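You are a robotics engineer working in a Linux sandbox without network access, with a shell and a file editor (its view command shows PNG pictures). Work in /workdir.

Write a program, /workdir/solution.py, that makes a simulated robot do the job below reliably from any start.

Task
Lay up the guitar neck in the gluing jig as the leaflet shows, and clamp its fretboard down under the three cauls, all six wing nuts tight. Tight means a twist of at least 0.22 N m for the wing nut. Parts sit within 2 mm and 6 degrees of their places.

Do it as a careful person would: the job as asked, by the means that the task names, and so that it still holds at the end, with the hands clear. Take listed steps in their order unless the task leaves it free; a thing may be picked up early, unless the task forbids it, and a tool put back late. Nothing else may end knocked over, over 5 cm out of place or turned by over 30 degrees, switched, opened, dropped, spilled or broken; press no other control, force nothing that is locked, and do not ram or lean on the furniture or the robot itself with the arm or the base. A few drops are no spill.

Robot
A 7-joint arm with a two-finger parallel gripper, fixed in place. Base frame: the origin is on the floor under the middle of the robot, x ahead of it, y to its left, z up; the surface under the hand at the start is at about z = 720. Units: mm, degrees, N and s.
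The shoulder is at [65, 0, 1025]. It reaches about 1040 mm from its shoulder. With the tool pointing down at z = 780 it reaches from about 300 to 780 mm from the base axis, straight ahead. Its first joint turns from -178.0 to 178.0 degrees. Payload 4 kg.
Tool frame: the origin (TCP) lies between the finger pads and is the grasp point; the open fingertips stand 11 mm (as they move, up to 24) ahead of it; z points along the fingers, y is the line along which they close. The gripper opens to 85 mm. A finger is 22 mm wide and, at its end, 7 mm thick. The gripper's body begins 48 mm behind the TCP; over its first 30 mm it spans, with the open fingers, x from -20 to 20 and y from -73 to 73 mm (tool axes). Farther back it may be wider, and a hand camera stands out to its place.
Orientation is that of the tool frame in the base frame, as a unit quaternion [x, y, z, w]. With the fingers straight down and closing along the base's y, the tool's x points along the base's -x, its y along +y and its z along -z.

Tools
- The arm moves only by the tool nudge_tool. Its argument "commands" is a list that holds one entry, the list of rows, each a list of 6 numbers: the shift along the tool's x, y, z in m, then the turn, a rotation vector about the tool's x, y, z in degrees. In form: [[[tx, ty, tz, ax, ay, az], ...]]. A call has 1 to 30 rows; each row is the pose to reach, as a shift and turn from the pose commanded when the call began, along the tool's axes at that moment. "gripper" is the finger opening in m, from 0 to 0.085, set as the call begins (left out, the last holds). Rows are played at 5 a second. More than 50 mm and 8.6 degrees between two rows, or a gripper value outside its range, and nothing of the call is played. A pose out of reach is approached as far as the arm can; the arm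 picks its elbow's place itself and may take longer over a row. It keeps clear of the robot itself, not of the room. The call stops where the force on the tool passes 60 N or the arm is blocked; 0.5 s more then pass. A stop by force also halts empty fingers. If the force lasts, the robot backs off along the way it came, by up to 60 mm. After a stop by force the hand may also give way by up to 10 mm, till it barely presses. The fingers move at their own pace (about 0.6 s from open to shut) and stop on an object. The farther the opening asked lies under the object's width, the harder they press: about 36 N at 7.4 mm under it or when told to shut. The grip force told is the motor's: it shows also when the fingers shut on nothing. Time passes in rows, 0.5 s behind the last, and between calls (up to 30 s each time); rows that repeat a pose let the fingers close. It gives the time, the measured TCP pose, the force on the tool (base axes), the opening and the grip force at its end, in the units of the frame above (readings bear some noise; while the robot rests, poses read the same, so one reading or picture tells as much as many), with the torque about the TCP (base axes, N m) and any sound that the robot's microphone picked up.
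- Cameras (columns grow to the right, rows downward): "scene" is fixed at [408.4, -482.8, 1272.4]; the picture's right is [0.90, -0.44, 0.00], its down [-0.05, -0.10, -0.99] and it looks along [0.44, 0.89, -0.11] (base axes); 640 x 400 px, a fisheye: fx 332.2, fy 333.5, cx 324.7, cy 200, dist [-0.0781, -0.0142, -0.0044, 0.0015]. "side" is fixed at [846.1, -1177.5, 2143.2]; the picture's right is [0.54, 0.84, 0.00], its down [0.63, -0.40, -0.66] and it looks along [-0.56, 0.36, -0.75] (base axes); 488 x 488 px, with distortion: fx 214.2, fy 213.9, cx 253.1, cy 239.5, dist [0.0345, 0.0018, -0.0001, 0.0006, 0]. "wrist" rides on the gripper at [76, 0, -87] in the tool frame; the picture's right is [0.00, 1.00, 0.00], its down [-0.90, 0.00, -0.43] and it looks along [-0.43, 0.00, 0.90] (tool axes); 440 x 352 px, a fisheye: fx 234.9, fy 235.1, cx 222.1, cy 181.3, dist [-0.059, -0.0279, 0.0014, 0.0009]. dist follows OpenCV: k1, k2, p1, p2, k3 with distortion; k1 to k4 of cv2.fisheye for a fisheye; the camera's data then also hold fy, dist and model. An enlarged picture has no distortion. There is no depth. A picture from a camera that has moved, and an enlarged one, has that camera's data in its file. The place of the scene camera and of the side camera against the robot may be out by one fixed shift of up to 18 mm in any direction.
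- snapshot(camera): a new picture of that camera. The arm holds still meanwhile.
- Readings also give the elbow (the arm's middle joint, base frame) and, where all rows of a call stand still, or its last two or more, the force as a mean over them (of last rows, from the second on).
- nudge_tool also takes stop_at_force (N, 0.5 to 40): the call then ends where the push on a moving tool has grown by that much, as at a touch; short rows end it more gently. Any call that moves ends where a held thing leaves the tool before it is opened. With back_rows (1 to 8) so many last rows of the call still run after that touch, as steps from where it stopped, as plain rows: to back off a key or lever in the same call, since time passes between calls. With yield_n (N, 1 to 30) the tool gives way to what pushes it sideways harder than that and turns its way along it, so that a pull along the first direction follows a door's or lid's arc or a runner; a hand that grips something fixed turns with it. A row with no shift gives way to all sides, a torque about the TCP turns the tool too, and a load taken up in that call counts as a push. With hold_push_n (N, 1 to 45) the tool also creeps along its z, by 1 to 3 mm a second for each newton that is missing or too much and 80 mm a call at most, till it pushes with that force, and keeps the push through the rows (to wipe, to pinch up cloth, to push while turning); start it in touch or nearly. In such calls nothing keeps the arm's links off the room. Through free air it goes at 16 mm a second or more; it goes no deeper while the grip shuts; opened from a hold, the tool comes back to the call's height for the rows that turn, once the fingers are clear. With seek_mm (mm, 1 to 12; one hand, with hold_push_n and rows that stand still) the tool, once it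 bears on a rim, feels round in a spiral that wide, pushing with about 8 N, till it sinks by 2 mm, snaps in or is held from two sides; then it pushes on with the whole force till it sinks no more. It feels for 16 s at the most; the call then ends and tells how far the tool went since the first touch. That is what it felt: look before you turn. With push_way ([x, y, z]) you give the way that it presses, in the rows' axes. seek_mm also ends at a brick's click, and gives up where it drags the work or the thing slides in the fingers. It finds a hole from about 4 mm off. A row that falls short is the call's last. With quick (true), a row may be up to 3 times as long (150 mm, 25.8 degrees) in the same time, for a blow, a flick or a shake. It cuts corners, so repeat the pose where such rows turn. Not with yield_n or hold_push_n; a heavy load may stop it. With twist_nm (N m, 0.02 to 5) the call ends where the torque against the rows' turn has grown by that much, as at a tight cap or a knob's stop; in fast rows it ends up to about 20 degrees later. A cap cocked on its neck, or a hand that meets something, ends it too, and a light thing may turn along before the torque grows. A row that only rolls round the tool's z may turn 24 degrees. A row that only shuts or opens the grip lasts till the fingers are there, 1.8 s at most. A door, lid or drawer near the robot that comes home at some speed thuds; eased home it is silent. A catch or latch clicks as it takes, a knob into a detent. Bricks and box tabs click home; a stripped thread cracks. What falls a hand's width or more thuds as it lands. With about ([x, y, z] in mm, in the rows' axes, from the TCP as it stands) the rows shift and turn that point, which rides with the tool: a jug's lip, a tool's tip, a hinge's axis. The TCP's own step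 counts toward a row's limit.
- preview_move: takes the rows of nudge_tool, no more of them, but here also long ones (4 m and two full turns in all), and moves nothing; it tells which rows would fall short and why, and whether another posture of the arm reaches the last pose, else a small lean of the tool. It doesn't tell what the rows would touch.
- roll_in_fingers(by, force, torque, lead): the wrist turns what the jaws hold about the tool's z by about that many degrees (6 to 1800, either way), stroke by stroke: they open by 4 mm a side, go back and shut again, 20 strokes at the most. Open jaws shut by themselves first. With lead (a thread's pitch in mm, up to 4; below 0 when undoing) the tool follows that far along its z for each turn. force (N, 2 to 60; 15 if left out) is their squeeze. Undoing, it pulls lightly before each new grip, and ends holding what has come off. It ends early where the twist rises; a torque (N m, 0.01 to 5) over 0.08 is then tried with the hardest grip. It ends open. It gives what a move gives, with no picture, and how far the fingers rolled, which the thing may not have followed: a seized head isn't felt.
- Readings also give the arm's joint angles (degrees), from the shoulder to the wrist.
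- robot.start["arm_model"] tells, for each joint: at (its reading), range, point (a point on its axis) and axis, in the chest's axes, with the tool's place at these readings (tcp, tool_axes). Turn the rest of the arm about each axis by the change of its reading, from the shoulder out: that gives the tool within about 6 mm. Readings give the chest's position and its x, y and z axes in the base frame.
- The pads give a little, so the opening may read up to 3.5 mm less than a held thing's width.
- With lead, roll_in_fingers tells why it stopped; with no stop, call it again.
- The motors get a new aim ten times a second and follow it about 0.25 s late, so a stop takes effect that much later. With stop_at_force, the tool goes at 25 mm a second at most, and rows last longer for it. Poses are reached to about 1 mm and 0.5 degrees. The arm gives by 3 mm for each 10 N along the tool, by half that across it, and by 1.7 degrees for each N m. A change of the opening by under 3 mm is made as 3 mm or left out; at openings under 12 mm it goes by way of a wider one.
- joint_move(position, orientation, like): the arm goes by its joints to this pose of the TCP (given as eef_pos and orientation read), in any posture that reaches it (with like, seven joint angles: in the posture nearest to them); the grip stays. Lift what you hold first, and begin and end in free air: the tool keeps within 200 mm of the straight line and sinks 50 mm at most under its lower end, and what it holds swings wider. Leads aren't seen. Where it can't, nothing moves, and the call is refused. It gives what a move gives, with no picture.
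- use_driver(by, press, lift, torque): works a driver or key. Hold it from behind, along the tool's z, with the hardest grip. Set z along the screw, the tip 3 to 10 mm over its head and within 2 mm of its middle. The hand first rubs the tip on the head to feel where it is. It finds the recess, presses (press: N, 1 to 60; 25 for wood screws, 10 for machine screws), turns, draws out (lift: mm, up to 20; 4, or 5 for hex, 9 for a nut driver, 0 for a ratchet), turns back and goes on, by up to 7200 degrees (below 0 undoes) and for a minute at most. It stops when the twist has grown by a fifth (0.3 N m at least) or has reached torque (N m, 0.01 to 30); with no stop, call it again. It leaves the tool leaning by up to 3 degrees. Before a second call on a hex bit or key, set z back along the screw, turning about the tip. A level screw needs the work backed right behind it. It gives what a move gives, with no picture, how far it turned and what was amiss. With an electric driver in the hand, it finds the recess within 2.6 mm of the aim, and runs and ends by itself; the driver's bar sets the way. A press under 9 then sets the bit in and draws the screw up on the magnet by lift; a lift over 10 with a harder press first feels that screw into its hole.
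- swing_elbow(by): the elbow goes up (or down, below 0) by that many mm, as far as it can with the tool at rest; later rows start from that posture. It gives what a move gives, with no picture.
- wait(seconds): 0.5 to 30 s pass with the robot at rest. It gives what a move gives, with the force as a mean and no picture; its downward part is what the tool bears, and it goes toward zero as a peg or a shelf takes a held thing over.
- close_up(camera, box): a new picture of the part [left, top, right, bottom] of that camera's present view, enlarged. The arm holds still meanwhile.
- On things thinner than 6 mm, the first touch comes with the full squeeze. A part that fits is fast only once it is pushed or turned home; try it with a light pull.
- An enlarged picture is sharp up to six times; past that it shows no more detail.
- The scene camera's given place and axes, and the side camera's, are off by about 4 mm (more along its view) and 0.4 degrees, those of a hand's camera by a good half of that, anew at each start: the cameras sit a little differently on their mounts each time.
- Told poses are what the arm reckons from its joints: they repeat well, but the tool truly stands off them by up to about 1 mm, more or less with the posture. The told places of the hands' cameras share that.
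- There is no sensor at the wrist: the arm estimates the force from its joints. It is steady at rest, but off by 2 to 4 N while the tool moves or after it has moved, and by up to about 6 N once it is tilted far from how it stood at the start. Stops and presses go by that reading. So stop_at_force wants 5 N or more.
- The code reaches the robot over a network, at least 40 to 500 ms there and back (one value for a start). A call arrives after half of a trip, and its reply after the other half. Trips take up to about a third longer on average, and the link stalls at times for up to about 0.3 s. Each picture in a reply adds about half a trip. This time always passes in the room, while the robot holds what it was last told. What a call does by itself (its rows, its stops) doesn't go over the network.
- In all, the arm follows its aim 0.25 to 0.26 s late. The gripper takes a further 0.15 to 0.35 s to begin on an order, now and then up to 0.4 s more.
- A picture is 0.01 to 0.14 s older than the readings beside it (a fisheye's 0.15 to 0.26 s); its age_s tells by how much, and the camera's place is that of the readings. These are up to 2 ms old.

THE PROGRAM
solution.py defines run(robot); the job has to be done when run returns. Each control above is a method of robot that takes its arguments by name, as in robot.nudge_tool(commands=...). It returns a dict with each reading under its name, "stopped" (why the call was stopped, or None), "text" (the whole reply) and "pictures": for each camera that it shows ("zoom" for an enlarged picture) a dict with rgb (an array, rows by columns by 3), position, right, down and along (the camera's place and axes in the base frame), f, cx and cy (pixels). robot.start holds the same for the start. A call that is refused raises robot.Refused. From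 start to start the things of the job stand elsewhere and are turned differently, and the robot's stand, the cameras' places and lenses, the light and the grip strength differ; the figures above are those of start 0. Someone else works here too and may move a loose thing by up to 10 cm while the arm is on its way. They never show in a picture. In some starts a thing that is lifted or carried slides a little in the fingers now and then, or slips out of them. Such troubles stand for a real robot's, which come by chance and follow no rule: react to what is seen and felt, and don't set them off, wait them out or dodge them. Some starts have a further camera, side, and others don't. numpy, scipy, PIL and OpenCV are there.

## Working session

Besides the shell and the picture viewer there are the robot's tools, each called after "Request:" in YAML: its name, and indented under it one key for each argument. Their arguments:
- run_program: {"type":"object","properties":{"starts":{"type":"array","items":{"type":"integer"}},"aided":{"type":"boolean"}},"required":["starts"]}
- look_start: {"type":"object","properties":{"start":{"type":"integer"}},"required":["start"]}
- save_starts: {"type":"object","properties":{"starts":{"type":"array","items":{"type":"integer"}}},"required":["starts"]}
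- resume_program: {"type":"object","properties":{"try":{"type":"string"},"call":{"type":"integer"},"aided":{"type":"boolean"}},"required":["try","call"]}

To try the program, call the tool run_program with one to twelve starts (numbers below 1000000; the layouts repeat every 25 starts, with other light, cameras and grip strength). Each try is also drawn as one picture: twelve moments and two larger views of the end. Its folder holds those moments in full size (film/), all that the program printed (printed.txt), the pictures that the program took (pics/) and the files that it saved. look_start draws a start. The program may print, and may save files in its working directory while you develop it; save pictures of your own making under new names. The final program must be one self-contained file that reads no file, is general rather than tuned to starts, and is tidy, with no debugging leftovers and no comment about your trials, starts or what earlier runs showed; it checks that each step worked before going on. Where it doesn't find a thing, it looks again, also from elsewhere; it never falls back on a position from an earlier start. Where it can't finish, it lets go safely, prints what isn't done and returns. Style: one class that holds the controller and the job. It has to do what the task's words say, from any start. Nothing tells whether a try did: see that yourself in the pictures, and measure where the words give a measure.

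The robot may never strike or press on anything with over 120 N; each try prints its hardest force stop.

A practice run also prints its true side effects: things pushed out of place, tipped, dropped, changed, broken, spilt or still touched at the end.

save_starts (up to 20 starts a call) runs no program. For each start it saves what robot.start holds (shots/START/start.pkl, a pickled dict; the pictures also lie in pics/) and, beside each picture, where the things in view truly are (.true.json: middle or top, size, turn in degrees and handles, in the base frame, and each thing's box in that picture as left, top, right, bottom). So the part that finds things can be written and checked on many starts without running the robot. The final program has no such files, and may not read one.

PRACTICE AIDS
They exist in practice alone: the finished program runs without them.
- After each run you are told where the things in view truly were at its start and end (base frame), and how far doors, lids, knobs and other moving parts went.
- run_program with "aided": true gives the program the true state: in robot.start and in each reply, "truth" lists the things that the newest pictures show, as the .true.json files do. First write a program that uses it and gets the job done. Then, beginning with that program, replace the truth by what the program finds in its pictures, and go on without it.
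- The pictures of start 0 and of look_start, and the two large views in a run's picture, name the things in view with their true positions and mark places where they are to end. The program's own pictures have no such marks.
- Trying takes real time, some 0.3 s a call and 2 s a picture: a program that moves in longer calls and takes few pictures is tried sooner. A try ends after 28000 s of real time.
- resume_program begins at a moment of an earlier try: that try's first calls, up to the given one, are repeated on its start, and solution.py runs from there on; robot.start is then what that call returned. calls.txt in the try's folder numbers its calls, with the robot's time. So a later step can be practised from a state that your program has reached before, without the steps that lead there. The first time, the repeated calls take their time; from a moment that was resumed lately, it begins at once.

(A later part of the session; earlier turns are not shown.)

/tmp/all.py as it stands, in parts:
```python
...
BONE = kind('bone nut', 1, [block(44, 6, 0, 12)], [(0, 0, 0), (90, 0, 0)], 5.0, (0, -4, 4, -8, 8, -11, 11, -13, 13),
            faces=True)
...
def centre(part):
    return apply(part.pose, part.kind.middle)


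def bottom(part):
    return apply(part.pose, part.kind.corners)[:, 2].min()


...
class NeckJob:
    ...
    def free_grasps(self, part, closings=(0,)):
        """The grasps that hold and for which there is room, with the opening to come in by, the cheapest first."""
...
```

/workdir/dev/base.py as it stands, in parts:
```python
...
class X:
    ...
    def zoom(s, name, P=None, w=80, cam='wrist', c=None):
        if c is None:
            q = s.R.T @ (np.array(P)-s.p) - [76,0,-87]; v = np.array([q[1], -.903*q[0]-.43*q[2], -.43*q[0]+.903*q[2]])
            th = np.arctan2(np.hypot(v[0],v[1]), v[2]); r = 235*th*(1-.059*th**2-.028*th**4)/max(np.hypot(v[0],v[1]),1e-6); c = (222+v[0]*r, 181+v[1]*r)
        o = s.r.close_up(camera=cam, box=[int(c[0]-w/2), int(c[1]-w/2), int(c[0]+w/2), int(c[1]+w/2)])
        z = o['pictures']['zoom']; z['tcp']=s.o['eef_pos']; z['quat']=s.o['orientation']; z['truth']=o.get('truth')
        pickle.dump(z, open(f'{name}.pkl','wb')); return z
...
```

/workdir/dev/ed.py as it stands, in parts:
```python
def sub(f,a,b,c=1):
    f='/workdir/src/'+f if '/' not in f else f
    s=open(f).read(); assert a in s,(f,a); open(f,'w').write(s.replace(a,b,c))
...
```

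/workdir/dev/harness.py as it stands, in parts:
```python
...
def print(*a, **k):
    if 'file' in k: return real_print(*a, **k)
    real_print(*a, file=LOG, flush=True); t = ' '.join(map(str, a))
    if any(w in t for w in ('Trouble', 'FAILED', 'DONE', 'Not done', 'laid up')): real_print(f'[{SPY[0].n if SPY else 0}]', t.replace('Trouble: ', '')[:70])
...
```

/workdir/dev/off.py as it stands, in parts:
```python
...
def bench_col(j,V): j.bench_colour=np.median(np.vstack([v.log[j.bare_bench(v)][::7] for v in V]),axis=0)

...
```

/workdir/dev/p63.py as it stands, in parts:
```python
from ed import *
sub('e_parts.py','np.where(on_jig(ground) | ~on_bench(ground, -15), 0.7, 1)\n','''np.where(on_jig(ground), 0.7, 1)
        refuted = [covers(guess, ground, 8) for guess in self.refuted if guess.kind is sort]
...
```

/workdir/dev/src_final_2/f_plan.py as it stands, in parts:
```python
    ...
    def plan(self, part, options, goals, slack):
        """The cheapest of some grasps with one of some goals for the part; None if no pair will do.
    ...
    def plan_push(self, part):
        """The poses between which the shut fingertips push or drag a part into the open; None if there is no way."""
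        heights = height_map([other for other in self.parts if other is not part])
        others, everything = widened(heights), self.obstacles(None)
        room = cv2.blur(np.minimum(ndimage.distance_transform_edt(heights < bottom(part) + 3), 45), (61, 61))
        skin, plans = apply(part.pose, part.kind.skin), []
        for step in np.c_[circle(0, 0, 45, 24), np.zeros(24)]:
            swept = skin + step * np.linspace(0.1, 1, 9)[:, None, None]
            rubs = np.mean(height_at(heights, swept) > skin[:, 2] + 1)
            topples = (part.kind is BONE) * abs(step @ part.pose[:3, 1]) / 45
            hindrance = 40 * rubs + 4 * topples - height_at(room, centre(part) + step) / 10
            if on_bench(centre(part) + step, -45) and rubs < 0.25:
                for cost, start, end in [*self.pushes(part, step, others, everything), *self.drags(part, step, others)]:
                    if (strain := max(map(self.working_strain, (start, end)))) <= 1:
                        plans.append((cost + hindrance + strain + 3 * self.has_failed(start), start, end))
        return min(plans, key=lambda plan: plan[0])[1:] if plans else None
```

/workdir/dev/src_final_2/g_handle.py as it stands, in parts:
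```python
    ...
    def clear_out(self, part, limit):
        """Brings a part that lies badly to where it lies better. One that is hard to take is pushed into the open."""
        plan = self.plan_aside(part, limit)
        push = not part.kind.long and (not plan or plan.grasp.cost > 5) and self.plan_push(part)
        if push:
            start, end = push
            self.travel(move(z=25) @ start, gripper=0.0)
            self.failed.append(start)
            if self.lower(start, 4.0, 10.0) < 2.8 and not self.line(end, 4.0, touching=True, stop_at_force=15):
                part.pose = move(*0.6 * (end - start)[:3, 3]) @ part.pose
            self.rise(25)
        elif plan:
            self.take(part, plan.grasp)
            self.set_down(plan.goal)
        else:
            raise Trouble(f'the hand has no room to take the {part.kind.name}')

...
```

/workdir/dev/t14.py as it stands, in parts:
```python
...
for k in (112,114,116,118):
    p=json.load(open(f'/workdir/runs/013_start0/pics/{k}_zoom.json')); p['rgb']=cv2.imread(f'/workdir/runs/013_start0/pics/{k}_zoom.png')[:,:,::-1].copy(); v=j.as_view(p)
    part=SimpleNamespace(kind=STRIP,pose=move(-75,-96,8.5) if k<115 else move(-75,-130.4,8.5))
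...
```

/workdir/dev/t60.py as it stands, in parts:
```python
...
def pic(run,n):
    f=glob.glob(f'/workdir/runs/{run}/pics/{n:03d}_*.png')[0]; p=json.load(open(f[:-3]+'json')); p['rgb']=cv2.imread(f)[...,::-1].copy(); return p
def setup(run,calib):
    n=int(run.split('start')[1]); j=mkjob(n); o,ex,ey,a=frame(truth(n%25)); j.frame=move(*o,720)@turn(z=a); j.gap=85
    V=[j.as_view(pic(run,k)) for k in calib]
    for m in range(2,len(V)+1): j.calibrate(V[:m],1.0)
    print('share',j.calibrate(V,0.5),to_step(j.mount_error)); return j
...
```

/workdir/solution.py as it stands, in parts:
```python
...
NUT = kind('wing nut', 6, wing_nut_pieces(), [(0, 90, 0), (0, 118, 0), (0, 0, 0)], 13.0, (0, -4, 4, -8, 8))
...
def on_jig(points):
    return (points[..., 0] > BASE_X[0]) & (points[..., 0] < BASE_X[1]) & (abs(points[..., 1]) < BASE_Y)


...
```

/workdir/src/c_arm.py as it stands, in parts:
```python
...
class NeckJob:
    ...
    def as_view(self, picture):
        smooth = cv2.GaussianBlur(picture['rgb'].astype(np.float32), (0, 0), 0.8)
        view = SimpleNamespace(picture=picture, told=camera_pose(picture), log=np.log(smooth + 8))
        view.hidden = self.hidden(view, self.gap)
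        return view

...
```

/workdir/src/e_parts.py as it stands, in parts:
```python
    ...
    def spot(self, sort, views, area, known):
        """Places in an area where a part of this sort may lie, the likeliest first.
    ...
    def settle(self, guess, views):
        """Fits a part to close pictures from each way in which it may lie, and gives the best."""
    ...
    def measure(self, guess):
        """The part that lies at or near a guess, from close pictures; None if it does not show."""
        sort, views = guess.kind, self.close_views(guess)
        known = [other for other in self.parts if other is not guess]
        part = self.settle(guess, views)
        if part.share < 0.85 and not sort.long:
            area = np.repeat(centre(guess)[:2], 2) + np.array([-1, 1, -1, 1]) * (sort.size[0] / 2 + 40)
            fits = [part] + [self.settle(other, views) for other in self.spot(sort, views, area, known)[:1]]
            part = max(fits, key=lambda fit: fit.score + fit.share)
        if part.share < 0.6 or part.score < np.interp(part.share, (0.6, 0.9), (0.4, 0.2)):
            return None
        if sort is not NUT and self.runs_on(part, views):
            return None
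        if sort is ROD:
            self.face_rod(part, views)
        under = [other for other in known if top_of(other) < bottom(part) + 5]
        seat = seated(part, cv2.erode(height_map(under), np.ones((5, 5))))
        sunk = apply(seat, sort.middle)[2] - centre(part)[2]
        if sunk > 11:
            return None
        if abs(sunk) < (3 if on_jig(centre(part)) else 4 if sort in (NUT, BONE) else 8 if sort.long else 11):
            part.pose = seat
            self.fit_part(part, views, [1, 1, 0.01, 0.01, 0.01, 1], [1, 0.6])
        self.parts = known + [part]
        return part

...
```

View /tmp/a.png

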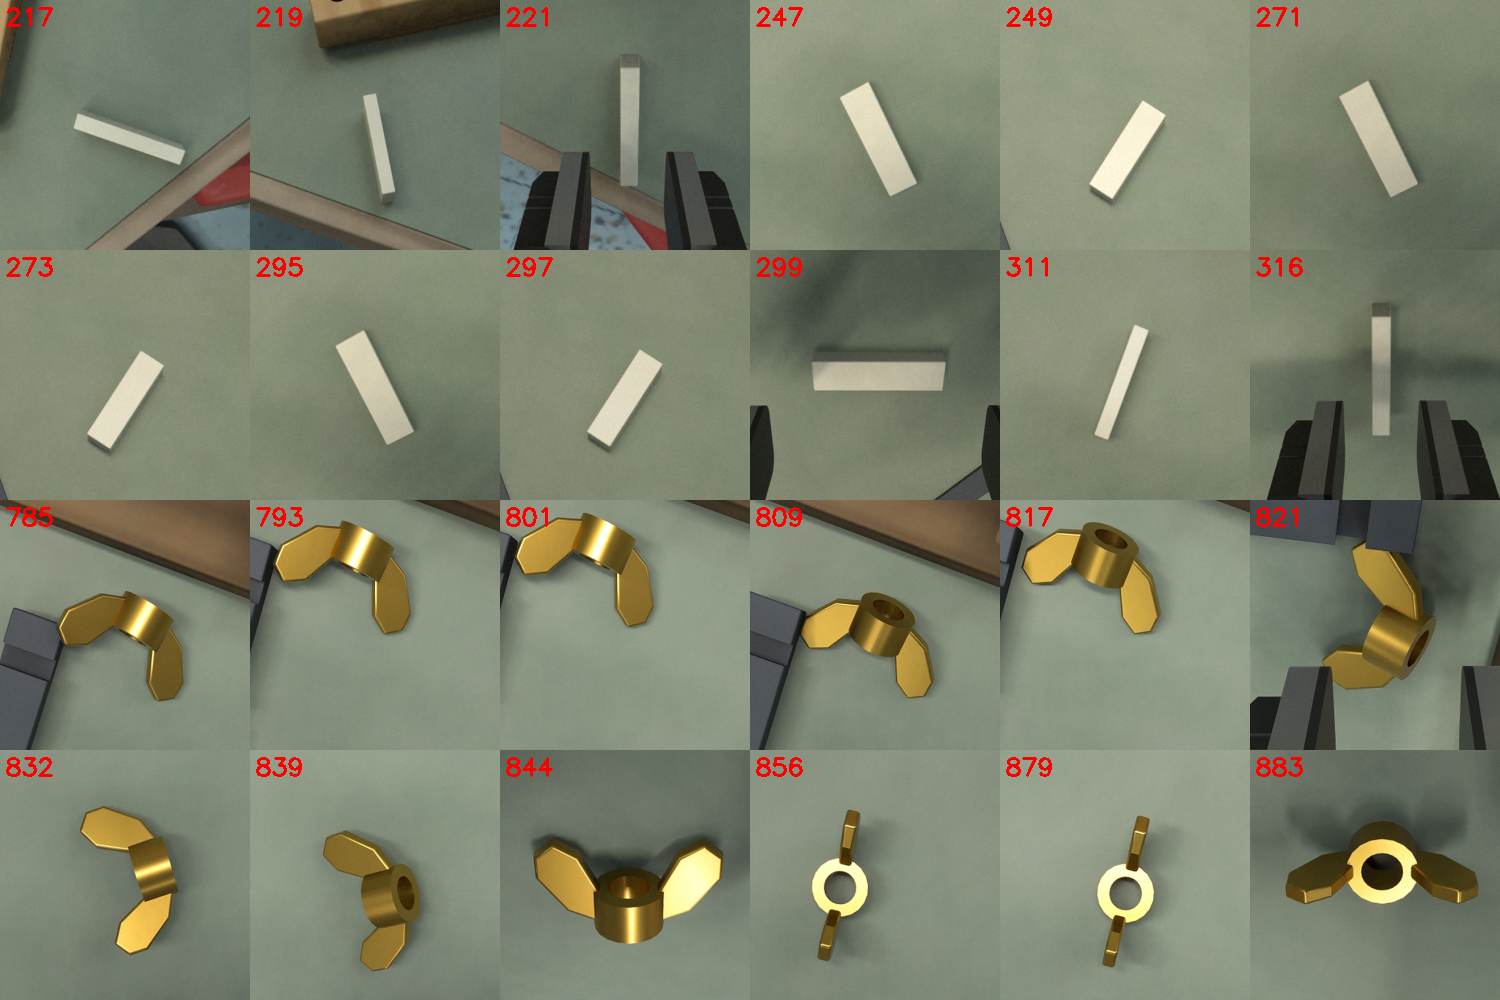

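```bash
cd /workdir/dev && ls ../runs/060_start24/pics | grep png | sort -n | sed 's/_zoom.png//' | head -32 | tr '\n' ' '; cat > t62.py <<'EOF'
from t60 import *
run='060_start24'
N=sorted(int(f.split('/')[-1].split('_')[0]) for f in glob.glob(f'/workdir/runs/{run}/pics/*zoom.png'))
j=setup(run,N[2:9]); V0=[j.as_view(pic(run,k)) for k in (230,232,234,236,238,240,242,244)]; bench_col(j,V0); j.parts=[]
F=j.spot(BONE,V0,(-660,460,-340,150),[]); print([(centre(p).round(),round(float(p.score),2)) for p in F])
for S in ((247,249),(271,273),(295,297)):
    V=[j.as_view(pic(run,k)) for k in S]; j.close_views=lambda g:V; j.parts=[]
    g=min(F,key=lambda p:centre(p)[1]); 
    p=j.settle(g,V); print(S,centre(p).round(1),p.pose[2,:3].round(2),p.share,p.score)
    p=j.measure(g); print('  ->',centre(p).round(1),bottom(p).round(1),len(j.free_grasps(p,(0,90))))
EOF
python3 t62.py
```

```text
000_scene.png 000_side.png 000_wrist.png 002_wrist.png 005 007 010 012 015 019 022 024 027 037 040 043 045 048 050 053 055 058 060 063 065 069 094 097 099 101 104 127 Traceback (most recent call last):
  File "/workdir/dev/t62.py", line 4, in <module>
    j=setup(run,N[2:9]); V0=[j.as_view(pic(run,k)) for k in (230,232,234,236,238,240,242,244)]; bench_col(j,V0); j.parts=[]
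  File "/workdir/dev/t60.py", line 7, in setup
    n=int(run.split('start')[1]); j=mkjob(n); o,ex,ey,a=frame(truth(n%25)); j.frame=move(*o,720)@turn(z=a); j.gap=85
                                    ~~~~~^^^
  File "/workdir/dev/off.py", line 9, in mkjob
    return NeckJob(SimpleNamespace(start=pickle.load(open(f'/workdir/shots/{n%25}/start.pkl','rb'))))
                                                     ~~~~^^^^^^^^^^^^^^^^^^^^^^^^^^^^^^^^^^^^^^^^^
FileNotFoundError: [Errno 2] No such file or directory: '/workdir/shots/24/start.pkl'
```

Request:
save_starts:
  starts: [24]

```text
shots/24: start.pkl, pics/000_scene.true.json, pics/000_wrist.true.json, pics/000_side.true.json
```

```bash
cd /workdir/dev && python3 t62.py
```

```text
share 0.8990882046885783 [-1.63 -2.85  3.45 -0.07 -0.01 -0.01]
[(array([ -24., -148.,    3.]), 0.93), (array([-327.,  143.,    3.]), 0.47), (array([25.,  4., 46.]), 0.42), (array([85.,  6., 46.]), 0.42)]
(247, 249) [ -24.6 -148.9   -1.2] [-0.01  1.    0.  ] 0.8706896551724138 0.86114883
  -> [ -24.6 -148.9   -1.2] -4.5 0
(271, 273) [ -24.6 -148.6    0.3] [0.01 1.   0.  ] 0.8793103448275862 0.9063045
  -> [ -24.5 -148.     3. ] -0.0 143
(295, 297) [ -25.8 -147.1    0.4] [-0.01  1.    0.  ] 0.8793103448275862 0.9017644
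  -> [ -24.8 -147.8    3. ] 0.0 143
```

```bash
cd /workdir && python3 - <<'EOF'
def show(s,a,b):
    L=[l.split() for l in open(f'/workdir/runs/060_start{s}/calls.txt')]
    print(s,' '.join(f"{l[0]}:{float(l[1])-float(p[1]):.1f}{'' if l[3]=='nudge_tool' else l[3][0]}" for p,l in zip(L[a-2:b],L[a-1:b])))
show(155,373,435); show(155,501,552); show(155,572,625); show(152,534,600);show(152,314,375)
EOF
```

```text
155 373:0.1c 374:2.7 375:1.2 376:1.4 377:2.5 378:2.0s 379:1.8 380:1.6 381:1.6 382:1.5 383:4.0 384:1.7 385:3.4 386:5.9 387:3.7 388:5.2 389:4.7 390:5.8 391:4.2 392:5.2 393:4.2 394:1.0 395:1.4 396:4.3 397:2.0 398:1.3 399:3.6 400:1.7 401:2.5 402:5.3 403:4.0 404:5.2 405:3.9 406:5.1 407:4.6 408:5.9 409:5.0 410:1.1 411:1.4 412:4.3 413:2.0 414:1.2 415:3.7 416:1.6 417:6.2 418:5.2 419:4.5 420:5.1 421:2.6 422:1.0 423:1.4 424:2.1 425:2.1s 426:1.6 427:4.5 428:1.0 429:1.6 430:6.7 431:1.4 432:1.7 433:5.4 434:1.1 435:1.4
155 501:0.1c 502:2.5 503:1.3 504:1.4 505:3.3 506:1.6 507:0.9 508:1.6 509:0.8 510:1.7 511:0.8 512:1.6 513:0.8 514:1.7 515:1.6 516:1.6 517:1.5 518:4.0 519:1.7 520:4.4 521:5.6 522:7.5 523:5.6 524:5.4 525:5.6 526:4.2 527:5.6 528:5.8 529:5.6 530:4.9 531:5.5 532:4.3 533:5.6 534:4.3 535:5.6 536:6.6 537:1.0 538:1.4 539:4.3 540:2.0 541:1.3 542:3.6 543:1.7 544:4.7 545:5.6 546:4.3 547:5.6 548:2.6 549:1.1 550:1.4 551:5.4 552:0.1c
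155 572:0.1c 573:2.5 574:1.2 575:1.5 576:3.0 577:1.8 578:1.6 579:1.6 580:1.5 581:3.7 582:1.6 583:2.7 584:5.2 585:5.3 586:5.3 587:4.0 588:5.2 589:4.1 590:5.2 591:5.4 592:1.0 593:1.5 594:4.2 595:2.1 596:1.2 597:3.7 598:1.6 599:4.8 600:5.2 601:3.9 602:5.2 603:4.0 604:5.3 605:4.0 606:5.2 607:3.7 608:1.1 609:1.4 610:4.3 611:2.0 612:1.2 613:3.7 614:1.7 615:7.6 616:5.2 617:1.9 618:1.3 619:1.4 620:2.1 621:1.6 622:8.2 623:1.1 624:1.4 625:3.9
152 534:0.1c 535:2.6 536:1.3 537:1.4 538:2.7 539:1.8 540:1.7 541:1.5 542:1.5 543:4.2 544:1.7 545:3.1 546:5.1 547:3.8 548:5.1 549:4.3 550:5.0 551:3.8 552:5.1 553:3.8 554:5.1 555:3.7 556:5.2 557:3.8 558:5.0 559:3.8 560:5.1 561:3.8 562:5.0 563:3.7 564:1.0 565:1.5 566:4.4 567:2.0 568:1.3 569:3.7 570:1.7 571:4.4 572:5.0 573:2.2 574:1.1 575:1.5 576:2.1 577:1.6 578:5.5 579:1.1 580:1.5 581:6.8 582:1.7 583:1.6 584:5.5 585:1.1 586:1.5 587:3.5 588:1.7 589:5.5 590:1.1 591:1.4 592:3.2 593:1.6 594:5.5 595:1.1 596:1.5 597:3.5 598:1.7 599:3.4 600:1.1
152 314:0.2c 315:2.5 316:1.5 317:1.5 318:2.5 319:1.8 320:1.7 321:1.7 322:1.4 323:4.3 324:1.7 325:2.8 326:5.2 327:3.8 328:5.1 329:3.9 330:5.1 331:3.9 332:5.2 333:3.8 334:5.2 335:3.8 336:5.1 337:3.9 338:5.1 339:3.9 340:5.1 341:3.8 342:5.2 343:3.8 344:1.0 345:1.5 346:4.3 347:2.1 348:1.3 349:3.7 350:1.7 351:4.5 352:5.1 353:2.7 354:1.1 355:1.5 356:2.1 357:2.2s 358:1.7 359:4.1 360:1.1 361:1.5 362:6.7 363:1.6 364:1.7 365:5.5 366:1.1 367:1.4 368:3.7 369:1.7 370:5.5 371:1.1 372:1.5 373:2.9 374:1.7 375:5.5
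```

```bash
cd /workdir/dev && cat > p64.py <<'EOF'
from ed import *
sub('e_parts.py','''        if abs(sunk) < (3 if on_jig(centre(part)) else 4 if sort in (NUT, BONE) else 8 if sort.long else 11):
''','''        doubt = 3 if on_jig(centre(part)) else 4 if sort in (NUT, BONE) else 8 if sort.long else 11
        if abs(sunk) < doubt or bottom(part) < -2:
''')
sub('g_handle.py','(not plan or plan.grasp.cost > 5)','(not plan or plan.grasp.cost > limit + 0.5)')
sub('f_plan.py','if plans else None\n','if plans else None\n\n')
EOF
python3 p64.py; tail -3 ../src/f_plan.py; head -2 ../src/g_handle.py; python3 t62.py; cd ..; dev/build.sh; cp solution.py dev/final_3.py; awk 'length>120' solution.py; dev/build.sh exp_a
```

```text
                        plans.append((cost + hindrance + strain + 3 * self.has_failed(start), start, end))
        return min(plans, key=lambda plan: plan[0])[1:] if plans else None

    # ------------------------------------------------------------------ handling parts

share 0.8990882046885783 [-1.63 -2.85  3.45 -0.07 -0.01 -0.01]
[(array([ -24., -148.,    3.]), 0.93), (array([-327.,  143.,    3.]), 0.47), (array([25.,  4., 46.]), 0.42), (array([85.,  6., 46.]), 0.42)]
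(247, 249) [ -24.6 -148.9   -1.2] [-0.01  1.    0.  ] 0.8706896551724138 0.86114883
  -> [ -24.8 -148.2    3. ] -0.0 143
(271, 273) [ -24.6 -148.6    0.3] [0.01 1.   0.  ] 0.8793103448275862 0.9063045
  -> [ -24.5 -148.     3. ] -0.0 143
(295, 297) [ -25.8 -147.1    0.4] [-0.01  1.    0.  ] 0.8793103448275862 0.9017644
  -> [ -24.8 -147.8    3. ] 0.0 143
1822 solution.py
1927 solution.py
```

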